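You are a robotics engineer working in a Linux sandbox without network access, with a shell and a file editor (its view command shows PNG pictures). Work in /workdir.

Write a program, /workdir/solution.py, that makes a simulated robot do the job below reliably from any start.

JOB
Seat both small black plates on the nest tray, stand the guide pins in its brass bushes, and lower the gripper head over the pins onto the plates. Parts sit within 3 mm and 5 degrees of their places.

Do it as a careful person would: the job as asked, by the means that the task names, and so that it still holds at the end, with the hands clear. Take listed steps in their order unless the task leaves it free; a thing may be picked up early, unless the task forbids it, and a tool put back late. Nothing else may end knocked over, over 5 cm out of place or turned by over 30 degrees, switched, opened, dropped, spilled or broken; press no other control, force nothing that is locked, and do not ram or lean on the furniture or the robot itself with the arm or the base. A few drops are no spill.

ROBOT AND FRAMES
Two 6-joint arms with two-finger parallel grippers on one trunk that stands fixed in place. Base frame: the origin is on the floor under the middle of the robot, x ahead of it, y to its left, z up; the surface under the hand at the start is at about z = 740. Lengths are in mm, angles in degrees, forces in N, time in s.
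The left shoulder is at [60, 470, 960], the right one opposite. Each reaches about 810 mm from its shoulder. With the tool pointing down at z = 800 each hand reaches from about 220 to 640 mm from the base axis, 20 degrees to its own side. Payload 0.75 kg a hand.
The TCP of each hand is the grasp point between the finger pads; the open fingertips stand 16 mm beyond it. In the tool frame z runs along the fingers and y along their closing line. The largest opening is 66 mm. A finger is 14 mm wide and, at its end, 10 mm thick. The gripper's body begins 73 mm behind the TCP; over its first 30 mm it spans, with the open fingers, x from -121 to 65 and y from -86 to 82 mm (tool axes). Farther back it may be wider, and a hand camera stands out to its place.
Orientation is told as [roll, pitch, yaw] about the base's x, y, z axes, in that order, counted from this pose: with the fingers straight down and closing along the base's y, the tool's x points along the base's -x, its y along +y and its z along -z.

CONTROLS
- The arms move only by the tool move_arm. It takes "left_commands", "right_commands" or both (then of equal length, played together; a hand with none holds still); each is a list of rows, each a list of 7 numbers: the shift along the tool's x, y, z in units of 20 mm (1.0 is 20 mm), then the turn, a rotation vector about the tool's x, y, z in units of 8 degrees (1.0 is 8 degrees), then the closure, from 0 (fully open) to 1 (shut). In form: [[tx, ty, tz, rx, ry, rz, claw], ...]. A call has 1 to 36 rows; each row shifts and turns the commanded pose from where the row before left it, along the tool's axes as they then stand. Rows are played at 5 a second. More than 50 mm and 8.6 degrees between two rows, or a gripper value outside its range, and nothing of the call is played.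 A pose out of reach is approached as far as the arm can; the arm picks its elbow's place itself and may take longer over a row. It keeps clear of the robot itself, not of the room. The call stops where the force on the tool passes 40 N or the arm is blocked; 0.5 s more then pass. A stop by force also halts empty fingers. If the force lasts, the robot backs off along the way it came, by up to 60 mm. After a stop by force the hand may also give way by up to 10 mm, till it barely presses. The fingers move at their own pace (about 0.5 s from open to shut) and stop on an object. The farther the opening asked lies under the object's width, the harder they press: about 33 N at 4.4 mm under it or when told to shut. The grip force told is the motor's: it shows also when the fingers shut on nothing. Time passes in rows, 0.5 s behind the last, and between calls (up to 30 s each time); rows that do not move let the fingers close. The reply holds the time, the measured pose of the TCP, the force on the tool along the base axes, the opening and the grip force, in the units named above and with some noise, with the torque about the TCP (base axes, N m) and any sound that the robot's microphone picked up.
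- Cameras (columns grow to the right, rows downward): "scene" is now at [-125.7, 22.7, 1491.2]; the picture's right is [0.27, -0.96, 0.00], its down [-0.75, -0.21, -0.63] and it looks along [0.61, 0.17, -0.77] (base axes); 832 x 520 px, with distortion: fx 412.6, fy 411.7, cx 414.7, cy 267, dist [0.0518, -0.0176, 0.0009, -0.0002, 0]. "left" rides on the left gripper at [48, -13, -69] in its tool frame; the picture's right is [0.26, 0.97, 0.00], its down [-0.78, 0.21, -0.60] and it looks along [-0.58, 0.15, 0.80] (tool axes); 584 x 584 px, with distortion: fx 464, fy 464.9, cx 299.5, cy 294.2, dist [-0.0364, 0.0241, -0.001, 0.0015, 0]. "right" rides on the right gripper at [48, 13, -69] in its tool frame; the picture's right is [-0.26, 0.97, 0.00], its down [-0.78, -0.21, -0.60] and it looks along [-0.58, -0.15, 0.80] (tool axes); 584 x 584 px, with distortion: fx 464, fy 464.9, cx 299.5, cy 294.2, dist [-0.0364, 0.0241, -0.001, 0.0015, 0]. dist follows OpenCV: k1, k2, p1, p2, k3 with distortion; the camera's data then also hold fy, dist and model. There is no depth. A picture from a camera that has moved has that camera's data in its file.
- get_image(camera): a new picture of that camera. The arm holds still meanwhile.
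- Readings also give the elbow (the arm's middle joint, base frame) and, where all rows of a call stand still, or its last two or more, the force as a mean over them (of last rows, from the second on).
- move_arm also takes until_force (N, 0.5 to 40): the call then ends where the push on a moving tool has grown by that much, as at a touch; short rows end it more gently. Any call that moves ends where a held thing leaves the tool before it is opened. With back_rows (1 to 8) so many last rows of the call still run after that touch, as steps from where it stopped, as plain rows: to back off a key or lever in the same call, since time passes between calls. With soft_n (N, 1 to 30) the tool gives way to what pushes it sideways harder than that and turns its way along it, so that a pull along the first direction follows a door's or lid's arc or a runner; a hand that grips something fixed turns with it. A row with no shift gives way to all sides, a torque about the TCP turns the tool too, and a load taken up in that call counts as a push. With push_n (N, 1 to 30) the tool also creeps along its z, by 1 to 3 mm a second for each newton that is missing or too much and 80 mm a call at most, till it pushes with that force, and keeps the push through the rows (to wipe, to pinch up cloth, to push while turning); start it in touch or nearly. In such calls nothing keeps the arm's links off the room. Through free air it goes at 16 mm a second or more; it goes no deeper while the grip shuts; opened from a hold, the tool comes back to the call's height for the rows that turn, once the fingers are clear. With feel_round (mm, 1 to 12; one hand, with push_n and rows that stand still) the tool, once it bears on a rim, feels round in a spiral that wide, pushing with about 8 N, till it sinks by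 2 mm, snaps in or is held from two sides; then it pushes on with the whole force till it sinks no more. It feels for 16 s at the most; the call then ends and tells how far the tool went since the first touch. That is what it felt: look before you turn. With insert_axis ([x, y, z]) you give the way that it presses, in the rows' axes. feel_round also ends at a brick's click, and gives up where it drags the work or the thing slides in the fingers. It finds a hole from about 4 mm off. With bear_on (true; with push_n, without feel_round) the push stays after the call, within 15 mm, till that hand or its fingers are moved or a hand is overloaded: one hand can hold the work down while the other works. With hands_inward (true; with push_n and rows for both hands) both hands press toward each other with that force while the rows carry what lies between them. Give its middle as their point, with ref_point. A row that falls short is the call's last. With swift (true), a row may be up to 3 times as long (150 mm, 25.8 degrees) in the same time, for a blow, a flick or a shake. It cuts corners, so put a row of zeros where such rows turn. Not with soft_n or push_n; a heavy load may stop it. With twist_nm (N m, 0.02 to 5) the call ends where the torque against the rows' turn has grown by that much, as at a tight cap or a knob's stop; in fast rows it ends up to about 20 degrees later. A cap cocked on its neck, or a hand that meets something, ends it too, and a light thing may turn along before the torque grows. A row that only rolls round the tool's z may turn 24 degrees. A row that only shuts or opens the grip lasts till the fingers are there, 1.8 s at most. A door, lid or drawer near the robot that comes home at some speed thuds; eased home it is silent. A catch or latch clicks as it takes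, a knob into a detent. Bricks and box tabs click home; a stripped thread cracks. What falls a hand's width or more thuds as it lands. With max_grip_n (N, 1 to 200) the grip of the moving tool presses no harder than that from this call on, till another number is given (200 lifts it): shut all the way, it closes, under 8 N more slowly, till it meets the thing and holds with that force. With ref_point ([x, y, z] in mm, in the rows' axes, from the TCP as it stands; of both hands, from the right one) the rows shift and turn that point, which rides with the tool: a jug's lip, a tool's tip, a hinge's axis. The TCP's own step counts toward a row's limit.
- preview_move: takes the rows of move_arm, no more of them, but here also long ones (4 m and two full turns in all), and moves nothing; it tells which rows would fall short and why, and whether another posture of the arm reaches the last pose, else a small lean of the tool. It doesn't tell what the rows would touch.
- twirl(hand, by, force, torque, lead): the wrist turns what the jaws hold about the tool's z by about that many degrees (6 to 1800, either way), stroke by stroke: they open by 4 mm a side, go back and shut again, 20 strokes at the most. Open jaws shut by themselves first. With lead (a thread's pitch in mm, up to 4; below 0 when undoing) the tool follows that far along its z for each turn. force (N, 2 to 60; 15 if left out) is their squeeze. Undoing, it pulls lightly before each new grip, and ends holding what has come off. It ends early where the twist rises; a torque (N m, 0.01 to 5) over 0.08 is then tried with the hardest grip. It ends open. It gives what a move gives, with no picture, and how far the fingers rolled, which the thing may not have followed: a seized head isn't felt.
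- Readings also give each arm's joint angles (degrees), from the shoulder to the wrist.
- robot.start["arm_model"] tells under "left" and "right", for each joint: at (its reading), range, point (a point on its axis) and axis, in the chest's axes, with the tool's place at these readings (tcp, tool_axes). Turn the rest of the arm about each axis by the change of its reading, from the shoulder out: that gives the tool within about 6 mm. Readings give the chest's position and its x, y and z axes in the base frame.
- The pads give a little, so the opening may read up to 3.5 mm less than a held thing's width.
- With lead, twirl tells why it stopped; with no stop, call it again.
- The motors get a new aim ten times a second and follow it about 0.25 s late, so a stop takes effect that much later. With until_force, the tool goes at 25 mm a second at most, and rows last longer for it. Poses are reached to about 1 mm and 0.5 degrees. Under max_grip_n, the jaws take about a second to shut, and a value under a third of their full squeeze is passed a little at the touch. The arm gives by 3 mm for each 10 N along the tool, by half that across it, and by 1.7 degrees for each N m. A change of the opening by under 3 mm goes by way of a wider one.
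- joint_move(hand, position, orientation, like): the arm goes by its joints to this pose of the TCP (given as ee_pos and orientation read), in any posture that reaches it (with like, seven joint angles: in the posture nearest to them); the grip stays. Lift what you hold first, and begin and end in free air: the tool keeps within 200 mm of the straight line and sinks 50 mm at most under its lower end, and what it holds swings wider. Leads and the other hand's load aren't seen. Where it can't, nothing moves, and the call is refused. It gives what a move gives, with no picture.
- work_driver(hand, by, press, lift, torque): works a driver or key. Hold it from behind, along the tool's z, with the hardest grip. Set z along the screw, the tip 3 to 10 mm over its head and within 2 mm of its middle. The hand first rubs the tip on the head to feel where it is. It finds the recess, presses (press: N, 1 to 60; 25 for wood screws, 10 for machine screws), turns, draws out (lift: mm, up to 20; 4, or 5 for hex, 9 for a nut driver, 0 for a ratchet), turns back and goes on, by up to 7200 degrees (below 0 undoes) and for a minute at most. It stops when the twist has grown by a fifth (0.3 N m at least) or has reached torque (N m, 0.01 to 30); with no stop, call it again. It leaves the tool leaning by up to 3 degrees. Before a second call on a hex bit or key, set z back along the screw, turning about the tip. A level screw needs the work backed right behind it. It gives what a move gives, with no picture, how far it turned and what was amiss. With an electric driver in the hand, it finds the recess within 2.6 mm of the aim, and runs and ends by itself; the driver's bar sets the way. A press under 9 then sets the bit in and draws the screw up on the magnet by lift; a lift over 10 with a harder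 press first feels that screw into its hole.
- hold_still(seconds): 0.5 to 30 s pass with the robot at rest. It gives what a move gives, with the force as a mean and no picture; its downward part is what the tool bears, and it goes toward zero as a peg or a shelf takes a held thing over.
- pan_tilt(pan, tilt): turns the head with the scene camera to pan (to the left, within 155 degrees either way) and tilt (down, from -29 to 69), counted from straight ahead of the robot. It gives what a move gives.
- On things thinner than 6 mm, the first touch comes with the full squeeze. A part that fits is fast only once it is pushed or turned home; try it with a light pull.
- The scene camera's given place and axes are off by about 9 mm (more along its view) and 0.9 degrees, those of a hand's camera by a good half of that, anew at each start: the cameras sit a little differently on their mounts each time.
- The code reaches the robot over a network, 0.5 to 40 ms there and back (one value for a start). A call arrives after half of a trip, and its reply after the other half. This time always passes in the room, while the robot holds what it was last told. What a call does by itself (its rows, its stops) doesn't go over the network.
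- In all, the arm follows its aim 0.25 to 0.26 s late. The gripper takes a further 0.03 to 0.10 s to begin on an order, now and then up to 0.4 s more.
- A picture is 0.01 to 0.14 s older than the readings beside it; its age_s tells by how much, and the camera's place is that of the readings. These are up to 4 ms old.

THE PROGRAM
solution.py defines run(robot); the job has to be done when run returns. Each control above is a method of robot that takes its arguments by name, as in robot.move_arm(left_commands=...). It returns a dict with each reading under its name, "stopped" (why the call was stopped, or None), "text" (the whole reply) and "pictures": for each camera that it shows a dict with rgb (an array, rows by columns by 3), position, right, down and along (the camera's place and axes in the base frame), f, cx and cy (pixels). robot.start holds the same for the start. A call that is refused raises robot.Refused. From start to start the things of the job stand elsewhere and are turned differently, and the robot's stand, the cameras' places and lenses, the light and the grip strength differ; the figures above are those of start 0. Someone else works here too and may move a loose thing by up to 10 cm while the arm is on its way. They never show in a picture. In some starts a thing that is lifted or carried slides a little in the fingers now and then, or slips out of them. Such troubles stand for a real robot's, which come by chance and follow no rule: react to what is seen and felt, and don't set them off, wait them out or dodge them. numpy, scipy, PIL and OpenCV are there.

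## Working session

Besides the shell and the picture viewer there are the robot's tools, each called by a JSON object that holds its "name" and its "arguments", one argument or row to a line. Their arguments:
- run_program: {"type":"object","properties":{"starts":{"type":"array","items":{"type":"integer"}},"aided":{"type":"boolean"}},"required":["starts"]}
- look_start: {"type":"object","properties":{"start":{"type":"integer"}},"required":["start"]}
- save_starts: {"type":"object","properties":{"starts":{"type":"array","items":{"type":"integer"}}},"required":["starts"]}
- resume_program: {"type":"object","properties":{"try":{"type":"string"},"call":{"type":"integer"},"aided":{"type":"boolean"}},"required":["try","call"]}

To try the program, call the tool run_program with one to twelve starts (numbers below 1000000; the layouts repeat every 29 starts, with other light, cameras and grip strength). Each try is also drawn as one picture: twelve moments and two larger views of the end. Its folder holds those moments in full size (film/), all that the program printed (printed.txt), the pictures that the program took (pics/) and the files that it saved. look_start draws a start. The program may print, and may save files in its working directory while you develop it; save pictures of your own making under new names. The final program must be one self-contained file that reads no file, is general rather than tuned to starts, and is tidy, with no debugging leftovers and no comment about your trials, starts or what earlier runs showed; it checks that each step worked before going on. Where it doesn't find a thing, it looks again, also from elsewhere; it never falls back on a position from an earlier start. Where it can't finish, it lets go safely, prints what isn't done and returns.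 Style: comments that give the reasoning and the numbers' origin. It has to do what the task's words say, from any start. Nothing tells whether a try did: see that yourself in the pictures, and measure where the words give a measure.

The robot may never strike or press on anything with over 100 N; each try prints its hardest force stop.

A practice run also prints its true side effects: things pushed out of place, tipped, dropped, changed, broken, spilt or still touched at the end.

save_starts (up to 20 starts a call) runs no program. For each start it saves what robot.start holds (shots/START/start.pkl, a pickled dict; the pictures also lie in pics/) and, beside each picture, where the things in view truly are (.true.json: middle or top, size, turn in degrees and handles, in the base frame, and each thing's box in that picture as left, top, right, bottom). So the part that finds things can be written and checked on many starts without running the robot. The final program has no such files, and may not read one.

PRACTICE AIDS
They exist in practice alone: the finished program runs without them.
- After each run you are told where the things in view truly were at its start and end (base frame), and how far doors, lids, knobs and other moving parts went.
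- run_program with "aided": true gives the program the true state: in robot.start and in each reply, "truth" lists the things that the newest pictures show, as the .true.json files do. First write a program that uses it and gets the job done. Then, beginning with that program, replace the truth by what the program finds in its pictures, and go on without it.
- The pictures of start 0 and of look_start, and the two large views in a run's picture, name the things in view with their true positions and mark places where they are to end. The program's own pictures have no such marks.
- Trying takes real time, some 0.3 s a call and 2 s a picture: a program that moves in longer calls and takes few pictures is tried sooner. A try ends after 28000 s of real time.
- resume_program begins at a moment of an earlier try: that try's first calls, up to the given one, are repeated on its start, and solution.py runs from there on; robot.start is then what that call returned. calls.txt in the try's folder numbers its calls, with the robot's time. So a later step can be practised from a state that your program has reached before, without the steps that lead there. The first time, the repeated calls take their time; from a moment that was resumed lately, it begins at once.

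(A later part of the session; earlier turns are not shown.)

```bash
cd /workdir && cat src/30_room.py src/35_plan.py
```

```text
# ---------------------------------------------------------------- keeping clear of things

FAR = 2000.0
# What stands round the work area, as boxes (x from, x to, y from, y to, height) from where the tray first stands,
# measured in the pictures: the wall, a sign on the right, the valves, their base and their leads.
BOXES = [(540, FAR, -FAR, FAR, 900), (328, FAR, -FAR, -440, 320), (144, 290, 224, FAR, 53), (130, 300, 206, FAR, 13),
         (-FAR, 130, 188, FAR, 18)]
SIGN = [(x, y, z) for x, z in ((328, 0), (528, 330), (FAR, 330), (FAR, 0)) for y in (143, FAR)]  # it leans back
PLATFORM = (200.0, 95.0)  # the robot's own deck: its front edge, and its height over the bench


def furniture(origin):
    """The fixed things, as the corners of convex bodies."""
    bodies = [lattice((x0, y0, 0), (x1, y1, height), 3 * FAR) for x0, x1, y0, y1, height in BOXES] + [np.array(SIGN)]
    return ([body + origin for body in bodies]
            + [lattice((-FAR, -FAR, TABLE), (PLATFORM[0], FAR, TABLE + PLATFORM[1]), 3 * FAR)]
            + [cylinder(250, 0, 60).corners + shoulder for shoulder in SHOULDER.values()])


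class Relief:
    """The height of what stands on the bench, on a grid. A hand is free while it stays above it."""
    CELL, LOW, HIGH = 2.0, np.array([0.0, -800.0]), np.array([1000.0, 800.0])

    def __init__(self, things, bodies=()):
        self.height = np.full(self.cells(self.HIGH)[::-1], TABLE, "f4")
        self.grown = {}
        for corners in [carry(thing.pose, solid.corners) for thing in things for solid in thing.shape.solids] + list(bodies):
            self.add(corners)

    def cells(self, points):
        return np.round((points[..., :2] - self.LOW) / self.CELL).astype("i4")

    def add(self, corners):
        """Raise the grid to the top of a convex body."""
        inside = cv2.fillConvexPoly(np.zeros(self.height.shape, "u1"), cv2.convexHull(self.cells(corners)), 1)
        rows, columns = np.nonzero(inside)
        planes = Solid(corners).planes
        planes = planes[planes[:, 2] > 0.5]
        places = np.c_[columns, rows] * self.CELL + self.LOW
        top = ((-planes[:, 3] - places @ planes[:, :2].T) / planes[:, 2]).min(1, initial=corners[:, 2].max())
        self.height[rows, columns] = np.maximum(self.height[rows, columns], top)

    def under(self, points, margin):
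        """The greatest height within margin of each point."""
        if margin not in self.grown:
            size = 2 * round(margin / self.CELL) + 1
            self.grown[margin] = cv2.dilate(self.height, cv2.getStructuringElement(cv2.MORPH_ELLIPSE, (size, size)))
        cells = np.clip(self.cells(points), 0, np.array(self.height.shape[::-1]) - 1)
        return self.grown[margin][cells[..., 1], cells[..., 0]]

    def clearance(self, points, margin, floor=0.0):
        """How far the points stay above all that is within margin, and above a floor over the bench."""
        return float((points[..., 2] - np.maximum(self.under(points, margin), TABLE + floor)).min())


def arm_points(arm, q, cloud):
    """The hand's cloud at these joint angles, and points along the underside of the forearm."""
    elbow, wrist, tool = arm.links(q)
    return np.vstack([carry(tool, cloud), np.linspace(wrist, elbow, 8)[:-2] - 40 * UP])


def levelled(thing):
    """A thing's pose, turned about its middle onto its nearest side and set on the bench."""
    axis = max([*thing.pose[:3, :3].T, *-thing.pose[:3, :3].T], key=lambda axis: axis[2])
    T = shift(thing.middle) @ turn(unit(np.cross(axis, UP)) * angle(axis, UP)) @ shift(-thing.middle) @ thing.pose
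    return shift(0, 0, TABLE - carry(T, thing.shape.corners)[:, 2].min()) @ T


class Ways:
    """Free ways for an arm, with what it holds, from where it is."""

    def __init__(self, arm, relief, moment=SURE_MOMENT):
        self.arm, self.relief, self.moment, self.cloud = arm, relief, moment, arm.cloud
        if arm.load and arm.load.shape is PIN:  # it may have slid down unseen
            self.cloud = np.vstack([self.cloud, arm.load.cloud - PIN_SLIDE * arm.tool[2, :3]])

    def room(self, q, margin, floor=0.0):
        return self.relief.clearance(arm_points(self.arm, q, self.cloud), margin, floor)

    def free(self, a, b, margin, least, floor=0.0):
        path = np.linspace(a, b, int(np.abs(b - a) @ (1, 1, 1, 0.4, 0.4, 0.25)) + 2)
        return (all(self.arm.manages(*step, self.moment) for step in zip(path, path[1:]))
                and all(self.room(q, margin, floor) >= least for q in path))

    def raised(self, q, floor, outward):
        """Postures over q that are well clear. Raising the shoulder, and folding the elbow if need be, lifts any hand."""
        least = min(self.room(q, 6) - 2, 6)
        options = [q + (0, -lift, fold * lift, 0, -fold * lift / 2, 0) for lift in (0, 3, 6, 10, 15, 22, 30, 40)
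                   for fold in ((0, 1) if lift else (0,))]
        return [o for o in options if o[2] < JOINT_MAX[2] and self.room(o, 16, floor) >= 16
                and self.free(*(q, o)[::1 if outward else -1], 6, least)]

    def unburdened(self):
        """Ways to where the shoulder can rise: up by the elbow, then the hand tucked in by the wrist and the elbow."""
        arm, least = self.arm, min(self.room(self.arm.q, 6) - 2, 6)
        ways = itertools.product(range(0, 36, 5), range(0, 80, 8), range(0, 25, 6))
        for up, tuck, fold in sorted(ways, key=lambda way: np.dot(way, (2, 1, 2))):
            high = arm.q + (0, 0, -up, 0, up, 0)
            tucked = high + (0, 0, fold, 0, tuck, 0)
            if (high[2] > 16 and tucked[4] < JOINT_MAX[4] + 6 and arm.moment(tucked, arm.load) < self.moment - 0.01
                    and self.free(arm.q, high, 6, least) and self.free(high, tucked, 6, least)
                    and (not tuck or self.room(tucked, 16) > 25)):
                yield [high, tucked]

    def route(self, end, floor):
        """Joint angles to pass on the way to end, or None.

        The first and last stretch may be as tight as the ends are; the rest stays above floor.
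        """
        landings = self.raised(end, floor, False)
        for first in itertools.islice(self.unburdened(), 6):
            ways = itertools.product(self.raised(first[-1], floor, True), landings)
            for a, b in sorted(ways, key=lambda way: np.abs(way[0] - first[-1]).sum() + np.abs(way[1] - end).sum()):
                if self.free(a, b, 16, 16, floor):
                    way = [self.arm.q, *first, a, b, end]
                    return [q for before, q in zip(way, way[1:]) if (q != before).any()] or [end]
        return None

    def skimming(self, T):
        """What it costs to leave the load on the bench at this tool pose, the points that touch things, and how many are near."""
        q, points = self.arm.solve(T, slack=4), carry(T, self.cloud)
        heights = np.maximum(points[:, 2] - 8, TABLE) + 0.5
        touching, near = (set(np.flatnonzero(self.relief.under(points, margin) > heights)) for margin in (4, 12))
        if q is None:
            return np.inf, touching, len(near)
        if q[4] < 16 or abs(q[5]) > 160:  # from here the wrist may swing against its stop, which counts as a touch
            touching.add("stop")
        return max(self.arm.moment(q, self.arm.load), EASY_MOMENT - 0.03) + 0.06 * bool(touching) + 0.02 * bool(near), touching, len(near)

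    def haul(self):
        """The best way to draw the load in along the bench, or None if none eases the shoulder.

        It is the joint angles to swing aside to, and the tool's poses from there on: the cheapest path over a grid
        of shifts and turns. The load may slide away from what it touches at the outset, but meets nothing else.
        """
        arm, grid = self.arm, np.array([8.0, 8.0, 5.0])
        middle = carry(arm.tool, arm.load.middle)
        level = levelled(Thing(arm.load.shape, arm.tool @ arm.load.pose)) @ inverse(arm.load.pose)

        def tool(node):
            x, y, yaw = grid * node
            return shift(middle + (x, y, 0)) @ turn(0, 0, yaw) @ shift(-middle) @ level

        judged = functools.cache(lambda node: self.skimming(tool(node)))
        frontier, passed = [], set()
        for swing in range(-24, 25, 3):
            aside = arm.q + (swing, 0, 0, 0, 0, 0)
            moved = arm.forward(aside) @ inverse(arm.tool)
            node = tuple(np.round(np.r_[(carry(moved, middle) - middle)[:2], numbers(moved)[5]] / grid))
            lying = not swing and max(gap(level, arm.tool)) < 3.5
            if judged(node)[0] < np.inf and (lying or not judged(node)[1] and (not swing or self.free(arm.q, aside, 8, 6))):
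                heapq.heappush(frontier, (abs(swing) / 1000, swing, [node]))
        least, best = judged((0, 0, 0))[0] - 0.03, None
        while frontier and frontier[0][0] + EASY_MOMENT - 0.03 < least and len(passed) < 8000:
            cost, swing, path = heapq.heappop(frontier)
            if path[-1] in passed:
                continue
            passed.add(path[-1])
            leaving, touching, _ = judged(path[-1])
            if cost + leaving < least:
                least, best = cost + leaving, (arm.q + (swing, 0, 0, 0, 0, 0), [tool(node) for node in path])
            for step in itertools.product((-1, 0, 1), repeat=3):
                node = tuple(np.add(path[-1], step))
                if node not in passed and judged(node)[0] < np.inf and judged(node)[1] <= touching:
                    price = math.hypot(*step[:2], 1.6 * step[2]) * (1 + min(judged(node)[2], 40) / 20) / 500
                    heapq.heappush(frontier, (cost + price, swing, path + [node]))
        return best


# ---------------------------------------------------------------- choosing a grip, a hand and a way

LIFT = 45.0  # how far a thing goes straight up: out of its hole, and over its neighbours
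REGRIP = 6.0  # what it counts, beside the costs of grips and stances, to put a thing down and take it anew


class Grip:
    """A way to hold a shape: the tool's pose in its frame, the width between the pads, and a cost.

    A rough grip only serves to fetch a thing that no good one can reach. With no width, the shut fingers only press on it.
    """

    def __init__(self, shape, T, width, cost=0.0, rough=False):
        self.shape, self.pose, self.width, self.cost, self.rough = shape, T, width, cost, rough
        self.load = Thing(shape, inverse(T))
        points = self.load.cloud
        between = (np.abs(points[:, :2]) < (20, 45)).all(1)
        self.overlap = FINGERTIP + 5 - points[between, 2].min(initial=FINGERTIP)  # back so far, the tips are clear of it
        self.approach = self.overlap + 35  # and from here the hand has a last look

    def fits(self):
        hand = np.vstack([HAND_POINTS, finger_points(self.width + 8)])
        return all(self.shape.distance(carry(self.pose @ shift(0, 0, -back), hand)) > 1.5 for back in (0, 10, 20, 30))


def tips_at(point, axes, depth=0.0):
    """The tool's pose with the middle of the fingertips at point, or by depth past it."""
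    return shift(point) @ axes @ shift(0, 0, depth - FINGERTIP)


def tips_down_to(along, height, lean, skew=0):
    """The same for a hand that leans along x, with the pads' lower corner at a height."""
    tilt = np.radians(lean)
    return tips_at((along + PAD * np.tan(tilt), 0, height + PAD * abs(np.sin(tilt))), tool_axes(skew, lean))


def askew(width, skew, overlap=2 * PAD):
    """The opening that it takes to hold something of this width at an angle, where the pads overlap it by so much."""
    return width / np.cos(np.radians(skew)) + overlap * abs(np.tan(np.radians(skew)))


def plate_grips():
    """Across the plate, down to its underside, or past that where there is room.

    Far off the hand has to lean the way that the arm points, and so may have to take a plate askew.
    A plate that is propped up by one side is taken with both fingertips down at the lower one.
    """
    for lean, along, height in itertools.product((0, 12, 24, 34, 43, -12, -24, -33, -40), range(-32, 33, 16), (0.5, -4, 2.5)):
        yield Grip(PLATE, tips_down_to(along, height, lean), 46, (lean / 25) ** 2 + (along / 20) ** 2 + max(height + 1, 0) ** 2 / 8)
    for lean, along, skew in itertools.product((24, 34, 43, -33, -40), range(-32, 33, 8), (-24, -16, -8, 8, 16, 24)):
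        cost = 4 + (lean / 25) ** 2 + (along / 20) ** 2 + (skew / 8) ** 2
        yield Grip(PLATE, tips_down_to(along, 0.5, lean, skew), askew(46, skew), cost, True)
    for lean, along, skew, roll in itertools.product((0, 24, 34, 43, -33), (-28, 0, 28), (-20, 0, 20), (-30, -20, -10, 10, 20, 30)):
        T = shift(0, 0, 4) @ turn(roll, 0, 0) @ tips_down_to(along, -3 - 23 * abs(np.sin(np.radians(roll))), lean, skew)
        yield Grip(PLATE, T, askew(46, skew), 8 + (lean / 25) ** 2 + (along / 20) ** 2 + (skew / 8) ** 2 + (roll / 10) ** 2, True)


def pin_grips():
    """From above and deep, which holds it in line. Only a pin that lies is taken at a slant by the very tips."""
    for lean, height in itertools.product((0, 12, 24, 36, -12, -24, -36), (48, 62, 76)):
        yield Grip(PIN, tips_at((0, 0, height), tool_axes(0, lean), 14), 12, (lean / 25) ** 2 + (height - 48) / 14)
    for lean in (50, 60, 70, 90, -50, -60, -70, -90):
        yield Grip(PIN, shift(0, 0, 52) @ turn(0, -90 * np.sign(lean), 0) @ tips_down_to(0, -5, lean - 90 * np.sign(lean)), 12,
                   3 + (lean / 40) ** 2)


def head_grips():
    """By its block: across the beam or, as is needed to stand it up when it lies on its side, along the beam.

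    Far off it is taken by its knob, from any side. If it lies there, the hand leans along the beam and
    takes it from knob to beam, above the hoses, or at worst by a bush, a cup or the beam's edge.
    """
    for lean in (0, 12, 24, 34, 44, -12, -24, -34, -44):
        yield Grip(HEAD, tips_at((0, 0, GRIP_Z), tool_axes(0, lean), 12), 40, (lean / 25) ** 2)
    for lean in (0, 15, 30, 45, 52, 60, 75, 90, -15, -30, -45, -52, -60, -75, -90):
        yield Grip(HEAD, tips_at((0, 0, GRIP_Z + 7), tool_axes(90, lean), 10), 44, 1 + (lean / 40) ** 2)
    for lean in (105, 120, 130, -105, -120, -130):
        yield Grip(HEAD, tips_at((0, 0, GRIP_Z + 7), tool_axes(90, lean), 2), 44, (lean / 45) ** 2, True)
    for spin, lean in itertools.product(range(0, 180, 20), (20, 30, 40, -20, -30, -40)):
        yield Grip(HEAD, turn(0, 0, spin) @ tips_down_to(-3 * np.sign(lean), 82, lean), 34, 12 + (lean / 30) ** 2, True)
    for side, lean in itertools.product((turn(90, 0, 0), turn(-90, 0, 0)), (0, 15, 30, 38, 45, 50, -15, -30, -38, -45)):
        yield Grip(HEAD, shift(0, 0, 62.4) @ side @ tips_down_to(0, 3, lean), 57, 3 + (lean / 30) ** 2, True)
        for skew in (-24, -16, -8, 0, 8, 16, 24):
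            T = shift(0, 0, 43.8) @ side @ tips_down_to(-(BUSH_Y - 5) * np.sign(lean or 1), -11, lean, skew)
            yield Grip(HEAD, T, askew(20, skew), 25 + (lean / 30) ** 2 + (skew / 12) ** 2, True)
        for skew, height in itertools.product((-32, -24, -16, 16, 24, 32), (14, 17)):
            T = shift(0, 0, 37.8) @ side @ shift(-60 * np.sign(lean or 1), 0, height) @ tool_axes(skew, lean)
            yield Grip(HEAD, T, askew(8, skew, 34), 20 + height + (lean / 30) ** 2 + (skew / 12) ** 2, True)
    for x, lean, skew in itertools.product((-NEST_Y, NEST_Y), (120, 135, 145, -120, -135, -145), (-15, 0, 15)):
        T = tips_at((x, 0, 5), tool_axes(90, lean, skew), 6)
        yield Grip(HEAD, T, 24, 70 + (lean / 60) ** 2 + (skew / 12) ** 2, True)


GRIPS = {shape: list(filter(Grip.fits, grips))
         for shape, grips in ((PLATE, plate_grips()), (PIN, pin_grips()), (HEAD, head_grips()))}
GRIPS[PLATE] += [Grip(PLATE, FLIP @ grip.pose, grip.width, grip.cost, True) for grip in GRIPS[PLATE]]
# No hand can turn a plate over by itself. It is stood on its end, 15 degrees past upright, and topples the rest of the way.
TOPPLING = shift(-46, 0, 0) @ turn(0, -75, 0) @ shift(46, 0, 0)
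# The turns that leave a shape as it is.
SYMMETRIES = {PLATE: [turn(0, 0, 0), turn(0, 0, 180)], HEAD: [turn(0, 0, 0), turn(0, 0, 180)],
              PIN: [end @ turn(0, 0, spin) for end in (np.eye(4), shift(0, 0, PIN_LENGTH) @ turn(180, 0, 0))
                    for spin in range(0, 360, 15)]}
# Room beside each finger, room beyond it to the next thing, how far the tips may be held up by what
# the thing lies on, and what each of these choices costs.
FINGER_ROOM = [(8, 4, 1, 0.0), (6, 2, 1, 0.5), (4, 2, 3.2, 1.5), (3, 0, 3.2, 3.5), (1.5, 0, 3.2, 8.0)]


class Stance:
    """An arm that holds a thing at one pose in one grip, as it is picked up or put down."""

    def __init__(self, arm, grip, T, opening, cost):
        self.arm, self.grip, self.pose, self.opening, self.cost = arm, grip, T, opening, cost
        self.final = False  # whether the pose is the thing's place in the job
        self.slide = None  # if the thing is only to be slid along: by how much


def stance(arm, grip, T, relief):
    """The stance, if the hand can come in along its fingers and go straight up from there; else None."""
    tool = T @ grip.pose
    if tool[2, 2] > -0.3:
        return None
    path = []
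    for back, up in ((0, 0), (grip.approach, 0), (0, LIFT), (0, 1.5 * LIFT)):
        path.append(arm.solve(pose(tool[:3, :3], tool[:3, 3] - back * tool[:3, 2] + up * UP)))
        if path[-1] is None or np.abs(path[-1] - path[0]).max() > 50:
            return None
    for beside, margin, held_up, cost in FINGER_ROOM:
        opening = min(grip.width + 2 * beside, OPENING) if grip.width else 0
        if relief.clearance(carry(tool, finger_points(opening)), margin) > -held_up:
            break
    else:
        return None
    body = min(relief.clearance(arm_points(arm, q, HAND_POINTS), 8) for q in path[:2])
    # A stretched arm is less exact, a straight wrist has to swing round, and no joint should be near its end.
    least, most = np.min(path, 0), np.abs(path).max(0)
    strain = [(45 - least[2]) / 10, (35 - least[4]) / 10, (most[1] - 64) / 3, (most[5] - 145) / 15, (most[3] - 50) / 30,
              (20 - body) / 12, (arm.moment(path[0], grip.load) - 1.1) / 0.08]
    return Stance(arm, grip, T, opening, cost + np.sum(np.maximum(strain, 0) ** 2)) if body > 5 else None


def stances(T, relief, holds):
    """For each hold (an arm and a grip) that works on a thing at T, its best stance."""
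    best = {}
    for arm, grip in holds:
        options = [stance(arm, grip, T @ same, relief) for same in SYMMETRIES[grip.shape]]
        if any(options):
            best[arm, grip] = min(filter(None, options), key=lambda option: option.cost)
    return best


class Plan:
    """The cheapest way to bring a shape to a goal, with new grips on the way where no one grip serves both ends."""

    def __init__(self, shape, goal, arms, others, origin):
        self.shape, self.goal, self.arms, self.others, self.origin = shape, goal, arms, others, origin
        self.relief = Relief(others, furniture(origin))
        self.holds = list(itertools.product(arms, GRIPS[shape]))
        self.direct = True  # whether the thing may go straight to the goal

    def free_spots(self):
        """Poses where the thing can be left: on the bench, or a plate also across the tray's bosses or the rest's ribs."""
        props = Relief([thing for thing in self.others if self.shape is PLATE and thing.shape in (TRAY, REST)])
        rests = {PLATE: [resting(PLATE, 4)], PIN: [resting(PIN, 6, 0, 90)],
                 HEAD: [resting(HEAD, 45.4), resting(HEAD, 20, 90), resting(HEAD, 20, -90)]}[self.shape]
        for x, y, yaw, rest in itertools.product(range(-32, 300, 32), range(-256, 161, 32), range(0, 180, 30), rests):
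            T = shift(*self.origin[:2] + (x, y), 0) @ turn(0, 0, yaw) @ rest
            rim, points = carry(T, self.shape.points), carry(T, self.shape.cloud)
            ground = props.under(rim, 0)
            borne = rim[ground > ground.max() - 0.5] - carry(T, self.shape.middle)
            firm = ground.max() == TABLE or all((borne @ about_z(a)[:, 0]).max() > 13 for a in np.arange(0, 6.3, 0.2))
            points[:, 2] = ground.max() + np.maximum(points[:, 2] - TABLE - 10, 0)  # what overhangs does so by 10 mm
            if firm and points[:, 0].min() > self.origin[0] - 85 and self.relief.clearance(points, 10) > -0.5:
                yield shift(0, 0, ground.max() - TABLE) @ T

    def spots(self):
        """The free spots, cheapest first, each after what it costs to get from there to the goal."""
        holds = [hold for hold in self.holds if not hold[1].rough][::3 if self.shape is PLATE else 1]  # enough to judge by
        onward = {hold: put.cost for hold, put in stances(self.goal, self.relief, holds).items()}
        tables = [(T, stances(T, self.relief, holds)) for T in self.free_spots()]
        for _ in range(2):
            costs = [REGRIP + gap(T, self.goal)[0] / 300
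                     + min((hold[1].cost + pick.cost + onward.get(hold, np.inf) for hold, pick in table.items()), default=np.inf)
                     for T, table in tables]
            for cost, (_, table) in zip(costs, tables):
                for hold, put in table.items():
                    onward[hold] = min(onward.get(hold, np.inf), put.cost + cost)
        return sorted(((cost, T) for cost, (T, _) in zip(costs, tables) if cost < np.inf), key=lambda spot: spot[0])

    def put(self, hold, limit=np.inf, regrip=True, drops=(0,)):
        """The best stance to put the thing down in, with the cost of all that follows; None if none is under limit.

        Where the fingertips would meet the bench first, it may be let go from a small height.
        """
        best = stances(self.goal, self.relief, [hold]).get(hold) if self.direct and not hold[1].rough else None
        if best:
            best.final, limit = True, min(limit, best.cost)
        spots = self.spots if regrip and limit > REGRIP + 1 else []
        if self.shape is PLATE and hold[1].pose[2, 2] > 0:  # it is held upside down
            spots = [(cost, T @ same @ TOPPLING) for cost, T in spots if T[2, 3] < TABLE + 1 for same in SYMMETRIES[PLATE]]
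        for (cost, T), drop in itertools.product(spots, drops):
            if cost >= limit:
                break
            put = stances(shift(drop * UP) @ T, self.relief, [hold]).get(hold)
            if put and put.cost + cost + drop / 2 < limit:
                best, limit = put, put.cost + cost + drop / 2
                best.cost, best.pose = limit, shift(-drop * UP) @ put.pose
        return best if best and best.cost <= limit else None

    def pick(self, T, shunned=(), regrip=True):
        """The cost of the whole way from the pose T, and the stance to pick the thing up in, if it can be unlike the shunned.

        Where no whole way is in sight, any stance will do: the thing can then be set down in the open.
        """
        picks = list(stances(T, self.relief, self.holds).values())
        for pick in picks:
            pick.cost += 3 * sum(max(gap(pick.pose @ pick.grip.pose, tool)) < 20 for tool in shunned)
        picks.sort(key=lambda pick: pick.grip.cost + pick.cost)
        least, best = np.inf, picks[0] if picks else None
        for further in (False, True) if regrip else (False,):
            for pick in picks:
                cost = pick.grip.cost + pick.cost
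                put = self.put((pick.arm, pick.grip), least - cost, further) if cost < least else None
                if put:
                    least, best = cost + put.cost, pick
        return least, best

    def slides(self, thing, bearings):
        """The shifts that a thing is free to make along the bench, each after what it then costs to pick it up."""
        points = thing.cloud
        borne = np.maximum(points[:, 2], self.relief.under(points, 4)) + 1.5  # it may slide along what it touches
        for bearing in bearings:
            for length in range(5, 106, 5):
                way = carry(turn(0, 0, bearing), (length, 0, 0))
                ground = self.relief.under(points + way, 1)
                if (ground > borne).any():
                    break
                if length in (25, 45, 70, 105):
                    end = Thing(self.shape, shift(way) @ thing.pose)
                    picks = stances(levelled(end) if ground.max() == TABLE else end.pose, self.relief, self.holds).values()
                    yield min([pick.cost + pick.grip.cost + length / 50 for pick in picks] + [80 - length / 10]), way

    def slide(self, thing):
        """For a plate or pin that no grip can take: the stance to slide it with a fingertip to where one can, or None."""
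        axis, top = thing.pose[:3, 2 if self.shape is PIN else 0], Relief([thing])
        presses = []
        for arm, along, spin, lean in itertools.product(self.arms, (0, -20, 20), range(0, 360, 45), (0, 20, 36)):
            spot = thing.middle + along * axis
            tool = shift(*spot[:2], top.under(spot, 8)) @ turn(0, 0, heading(axis) + spin) @ tips_down_to(0, 0, lean)
            grip = Grip(self.shape, inverse(thing.pose) @ tool, 0, abs(along) / 10 + (lean / 25) ** 2, True)
            presses.append(stance(arm, grip, thing.pose, self.relief))
        presses = sorted(filter(None, presses), key=lambda press: press.cost + press.grip.cost)
        bearings = heading(axis) + np.arange(0, 360, 180 if self.shape is PIN else 45)  # sideways a pin would roll off
        for (_, way), press in itertools.product(sorted(self.slides(thing, bearings), key=lambda option: option[0]), presses):
            if all(stance(press.arm, press.grip, shift(part * way) @ thing.pose, self.relief) for part in np.linspace(0, 1, 8)):
                press.slide = way
                return press
        return None
```

```bash
cd /workdir && cat src/40_cell.py
```

```text
# ---------------------------------------------------------------- looking, and calibrating on the tray

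# Out to the sides, where an idle arm is out of the other's way and of the scene camera's.
PARKED = {"left": shift(330, 520, 1020) @ tool_axes(10), "right": shift(330, -520, 1020) @ tool_axes(-10)}
# Things may have been moved unseen, so an empty hand travels above the tallest of them, a standing pin.
HEADROOM = 120.0
# The tray is seen from these sides: azimuth from the arm's own, lean, distance.
TRAY_VIEWS = [(-140, -30, 300), (-35, -5, 210), (0, 20, 250), (35, 10, 420), (70, -20, 330), (140, -35, 360)]
# From where the tray first stands: spots whose views overlap on the mat behind and to the right of it.
SURVEY_SPOTS = {"left": [(130, 50), (300, 40), (280, -60), (150, -140), (30, -200)],
                "right": [(230, -140), (230, -260), (110, -300), (0, -280)]}
WORK_AREA = np.array([(-120, -460, -4), (440, 220, 96)])
COUNTS = {HEAD: 1, PLATE: 2, CASE: 2, BLOCK: 1, REST: 1, STAND: 1, PIN: 2}
# The share of its edges that a thing shows at least where it truly is. A pin mirrors what is round it.
FAIR_SCORE = {TRAY: 0.55, PLATE: 0.7, PIN: 0.45, HEAD: 0.62, **{shape: 0.65 for shape in (CASE, BLOCK, REST, STAND)}}
# Under this share a known thing counts as gone. Where nothing is, a pin scores up to 0.38.
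LEAST_SCORE = {shape: max(score - 0.1, 0.45) for shape, score in FAIR_SCORE.items()}


class Cell:
    """The robot, and what it knows of the bench."""

    def __init__(self, robot):
        self.robot = robot
        self.arms = {side: Arm(robot, side) for side in SHOULDER}
        self.tray, self.things = None, []
        self.origin = None  # where the tray first stands
        self.doubted = []  # things that weren't there when a hand came close

    def relief(self, without=None):
        return Relief(self.others(without), furniture(self.origin))

    def nearest_arm(self, spot):
        return self.arms["left" if spot[1] > 0 else "right"]

    def picture(self, arm):
        arm.rest()
        view = View(self.robot.get_image(camera=arm.side)["pictures"][arm.side], np.eye(4))
        view.arm, view.reading, view.width = arm, arm.reading, arm.width
        return self.aim(view)

    @staticmethod
    def aim(view):
        """Give a hand's view its camera pose and finger mask from the arm's present calibration."""
        view.camera = view.arm.eye(view.reading)
        view.uncover()
        for finger in fingers(view.width)[0].solids:
            view.cover(carry(inverse(view.arm.mount), finger.corners))
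        return view

    def travel(self, arm, goal):
        """Move a hand to a pose by a free way. A load is carried low, so that it can't fall far."""
        for other in self.arms.values():
            if other is not arm and gap(other.tool, PARKED[other.side])[0] > 80 and goal is not PARKED[arm.side]:
                self.travel(other, PARKED[other.side])
        end, relief, floor = arm.solve(goal, slack=8), self.relief(), 0 if arm.load else HEADROOM
        way = end is not None and (Ways(arm, relief).route(end, floor) or Ways(arm, relief, MOST_MOMENT).route(end, floor))
        if not way:
            raise Mishap("the %s arm finds no free way" % arm.side)
        for q in way:
            if not arm.swing(q):
                raise Mishap("the %s arm was stopped on its way: %s" % (arm.side, arm.stopped))

    def viewpoint(self, arm, target, distance, azimuth, lean):
        """The free tool pose nearest to these wishes that shows target clear of the fingers."""
        relief, cloud = self.relief(), np.vstack([HAND_POINTS, finger_points(OPENING)])
        sight = carry(pose(arm.mount[:3, :3]), unit(np.array([0, -0.22, 1])))
        azimuth += heading(target - SHOULDER[arm.side])
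        wishes = itertools.product(range(-180, 180, 10), range(-45, 46, 5), (1, 1.2, 1.5, 1.9))
        for spin, tilt, far in sorted(wishes, key=lambda w: 0.3 * abs(w[0]) + abs(w[1] - lean) + 100 * w[2]):
            axes = tool_axes(azimuth + spin, tilt)
            T = shift(target - carry(axes, arm.mount[:3, 3] + sight * distance * far)) @ axes
            q = arm.solve(T)
            if q is not None and abs(q[3]) < 60 and q[2] > 32 and relief.clearance(arm_points(arm, q, cloud), 24, HEADROOM) > 25:
                return T
        return None

    def look(self, arm, target, distance, azimuth=0.0, lean=-10.0):
        """A list with the hand's view of target; empty if it can't be seen from anywhere."""
        T = self.viewpoint(arm, np.array(target, float), distance, azimuth, lean)
        if T is None:
            return []
        self.travel(arm, T)
        return [self.picture(arm)]

    def find_tray(self):
        """Find the tray roughly with the scene camera, which is up to 3 cm off on the bench."""
        for pan, tilt in ((3, 50), (20, 55), (-15, 55), (10, 42)):
            self.robot.pan_tilt(pan=pan, tilt=tilt)
            shot = self.robot.get_image(camera="scene")["pictures"]["scene"]
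            axes = Rotation.from_matrix(np.array([shot["right"], shot["down"], shot["along"]]).T).as_matrix()
            view = View(shot, pose(axes, shot["position"]))
            edges = EdgeMap([view], (220, -300, TABLE - 12), (620, 400, TABLE + 52))
            guesses = edges.search(TRAY, [shift(0, 0, TABLE + dz) for dz in (-16, 0, 16)], 5, yaws=(-90, 90))
            best = max((refine(guess, [view], (4, 2.5), (15, 15, 15, 2, 2, 5)) for guess in guesses),
                       key=lambda thing: thing.score)
            if best.score > 0.55:
                eye, middle = view.camera[:3, 3], best.middle
                place = eye + (middle - eye) * (TABLE + TRAY.middle[2] - eye[2]) / (middle[2] - eye[2])
                self.origin = np.array([*place[:2], TABLE])
                self.tray = Thing(TRAY, shift(self.origin) @ turn(0, 0, heading(best.pose[:3, 0])))
                return
        raise GiveUp("the nest tray was not found")

    def sight_tray(self, view):
        """The camera's pose in the tray's frame, and its covariance; None if the tray doesn't show well."""
        middle, yaw = self.tray.middle, heading(self.tray.pose[:3, 0])
        edges = EdgeMap([view], middle - (70, 70, 45), middle + (70, 70, 65))
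        guesses = edges.search(TRAY, [shift(0, 0, TABLE + dz) for dz in range(-40, 41, 8)], 3, (yaw - 10, yaw + 12))
        fits = [refine(guess, [view], (12, 6, 3, 2), (20, 20, 20, 5, 5, 5)) for guess in guesses]
        best = max(fits, key=lambda thing: thing.score, default=None)
        if best is None or best.score < 0.7 or best.support < 150:
            return None
        _, covariance = fit(TRAY, [view], lambda x: [inverse(view.camera @ nudge(x)) @ best.pose],
                            (20, 20, 20, 5, 5, 5), (2,))
        return inverse(best.pose) @ view.camera, covariance

    def sight_fingers(self, arm, views):
        """The camera's mount as the open fingers show it, and its covariance."""
        bare = [copy.copy(view) for view in views]
        for view in bare:
            view.uncover()
        shape = fingers(np.mean([view.width for view in views]))[1]
        x, covariance = fit(shape, bare, lambda x: [inverse(arm.mount @ nudge(x))] * len(bare),
                            (4, 4, 4, 0.5, 0.5, 0.5), (20, 10, 5, 2.5))
        return arm.mount @ nudge(x), covariance

    def adjust(self, sightings, mounts):
        """Solve for the arms' errors and the tray's pose, which lies flat on the bench."""
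        spread = np.r_[20, 20, 0.3, 0.02, 0.02, 2, Linkage.ERRORS, Linkage.ERRORS]
        noise = np.diag([0.4, 0.4, 0.4, 0.08, 0.08, 0.08]) ** 2  # readings come in tenths of a degree
        level = shift(*self.tray.pose[:2, 3], TABLE) @ turn(0, 0, heading(self.tray.pose[:3, 0]))

        def weighed(seen, covariance, expected):
            miss = np.linalg.solve(np.linalg.cholesky(covariance + noise), numbers(inverse(seen) @ expected))
            return miss / (1 + miss @ miss / 25) ** 0.35  # a sighting that is far out counts little

        def misses(x):
            self.tray = Thing(TRAY, level @ nudge(x[:6]))
            for arm, errors in zip(self.arms.values(), x[6:].reshape(2, -1)):
                arm.tune(errors)
            return np.concatenate(
                [weighed(self.tray.pose @ camera, covariance, arm.eye(reading))
                 for arm, reading, camera, covariance in sightings]
                + [weighed(*mounts[arm], arm.mount) for arm in mounts] + [x / spread])

        guess = np.concatenate([np.zeros(6)] + [arm.errors for arm in self.arms.values()])
        misses(least_squares(misses, guess, x_scale=spread, ftol=1e-4).x)
        self.origin = np.array([*self.tray.pose[:2, 3], TABLE])

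    def calibrate(self):
        """See the tray from several sides with each hand. Returns the views."""
        views, sightings, mounts = [], [], {}
        for arm in self.arms.values():
            own, seen = [], 0
            for attempt, (azimuth, lean, distance) in enumerate(TRAY_VIEWS * 2):
                if attempt >= len(TRAY_VIEWS) and seen >= 5:
                    break
                for view in self.look(arm, self.tray.middle, distance, azimuth + 20 * (attempt // 6), lean):
                    own.append(view)
                    sighting = self.sight_tray(view)
                    if sighting:
                        seen += 1
                        sightings.append((arm, view.reading, *sighting))
                        self.adjust(sightings, mounts)
            if seen < 3:
                raise GiveUp("the %s hand's camera doesn't see the tray well enough" % arm.side)
            mounts[arm] = self.sight_fingers(arm, own)
            self.adjust(sightings, mounts)
            views += own + self.overlook(arm)
        return [self.aim(view) for view in views]

    def overlook(self, arm, azimuth=0.0):
        """Views of the work area on the arm's side.

        The camera looks ahead of the fingers, so far spots are seen steeply only with the hand turned round.
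        """
        views = []
        for i, spot in enumerate(SURVEY_SPOTS[arm.side]):
            target = self.origin + (*spot, 0)
            far = np.linalg.norm((target - SHOULDER[arm.side])[:2]) > 560
            views += self.look(arm, target, 370, azimuth + (-1) ** i * (150 if far else 25), -35 if far else -15)
        return views

    def of(self, shape):
        return [thing for thing in self.things if thing.shape is shape]

    def others(self, thing):
        return [other for other in self.things + [self.tray] if other is not thing]

    def follow_tray(self, views, edges):
        """The tray is loose, and may have been nudged or moved with what is on it."""
        back = inverse(self.tray.pose)
        riders = [thing for thing in self.things if (np.abs(carry(back, thing.middle)) < TRAY.corners.max(0))[:2].all()]

        def fitted(guess):
            near, cover = showing(guess, views), [Thing(thing.shape, guess.pose @ back @ thing.pose) for thing in riders]
            return refine(guess, near, (12, 6, 3, 2), (6, 6, 1, 0.2, 0.2, 3), cover) if near else Thing(TRAY, guess.pose)

        seen = fitted(self.tray)
        note('  check tray', seen.score, seen.support, numbers(inverse(self.tray.pose) @ seen.pose))  # DEV
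        if seen.score < FAIR_SCORE[TRAY]:
            seen = max(map(fitted, edges.search(TRAY, [shift(0, 0, TABLE)], 5, (-90, 90))), key=lambda tray: tray.score)
            note('  sought tray', seen.score, seen.support, numbers(inverse(self.tray.pose) @ seen.pose))  # DEV
        x, y, _, _, _, yaw = numbers(back @ seen.pose)
        if seen.score > FAIR_SCORE[TRAY] and seen.support > 150 and math.hypot(x, y, 1.5 * yaw) > 1.3:  # beyond the arms' errors
            move = self.tray.pose @ nudge((x, y, 0, 0, 0, yaw)) @ back
            note('TRAY MOVED', x, y, yaw)  # DEV
            for thing in riders + [self.tray]:
                thing.pose = move @ thing.pose

    def survey(self, views, least):
        """Bring the list of things up to date: check the known ones in these views, and seek the rest.

        A part has to score at least so much.
        """
        area = self.origin + WORK_AREA
        edges = EdgeMap(views, *area)
        self.follow_tray(views, edges)
        for thing in list(self.things):
            best = showing(thing, views)
            if best:
                there = refit(thing, best, (3, 2), (1, 1, 1, 0.7, 0.7, 1), self.others(thing))
                near = refit(thing, best, (8, 4, 2), (3, 3, 2, 2, 2, 3), self.others(thing))
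                note('  check', thing.shape.name, there.score, near.score, near.support, numbers(inverse(thing.pose) @ near.pose))  # DEV
                if near.support > 40 and max(there.score, near.score) < LEAST_SCORE[thing.shape]:
                    self.things.remove(thing)
                elif near.support > 40 and near.score > there.score + 0.15:
                    thing.pose = grounded(near).pose
        for thing in self.others(None):
            edges.erase(thing)

        def guesses(shape, rests):
            if shape in rests:
                yield from edges.search(shape, rests[shape], 12)
            elif shape is PIN and rests is ODD_RESTS:  # last of all, when what it may rest on is known
                yield from pin_guesses(views, *area, self.others(None))

        for rests, shape in itertools.product((RESTS, ODD_RESTS), COUNTS):
            while len(self.of(shape)) < COUNTS[shape]:
                found = self.find_at_home(shape, views) or find(guesses(shape, rests), views, self.others(None), self.doubted,
                                                                least if shape in PLACES else FAIR_SCORE[shape])
                if found is None:
                    break
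                note('  found', shape.name, found.score, found.middle, numbers(found.pose)[3:], truth(shape.name, found.middle))  # DEV
                self.things.append(grounded(found))
                edges.erase(found)

    def find_at_home(self, shape, views):
        """A part not yet known that is in its place on the tray, or a pin in the block; else None."""
        for home in homes(shape, self.others(None)):
            part = Thing(shape, home)
            if showing(part, views) and all(np.linalg.norm(part.middle - known.middle) > 15 for known in self.of(shape)):
                part = refine(part, showing(part, views), (4, 2), (1, 1, 1, 1, 1, 1), self.others(None))
                note('  home?', shape.name, part.score, part.support, part.middle)  # DEV
                if part.score > FAIR_SCORE[shape]:
                    return part
        return None

    def missing(self):
        return [shape.name for shape in PLACES if len(self.of(shape)) < COUNTS[shape]]

    def search(self, views):
        """Survey these views, and as long as a part is missing look the whole bench over from new sides.

        The more views there are, the less chance a mistaken find has, so the less is asked of a true one.
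        """
        self.survey(views, 0.75)
        for azimuth, least in ((0, 0.68), (60, 0.63), (-60, 0.58)):
            if self.missing():
                for arm in self.arms.values():
                    views = views + self.look(arm, self.tray.middle, 380, azimuth) + self.overlook(arm, azimuth + 15)
                self.survey(views, least)

    def look_round(self, arm, spot):
        """Find out anew what lies round a spot on the bench."""
        spot = (*spot[:2], TABLE + 20)
        self.search([view for azimuth, lean in ((-35, -15), (35, -15), (150, -30))
                     for view in self.look(arm, spot, 340, azimuth, lean)])
```

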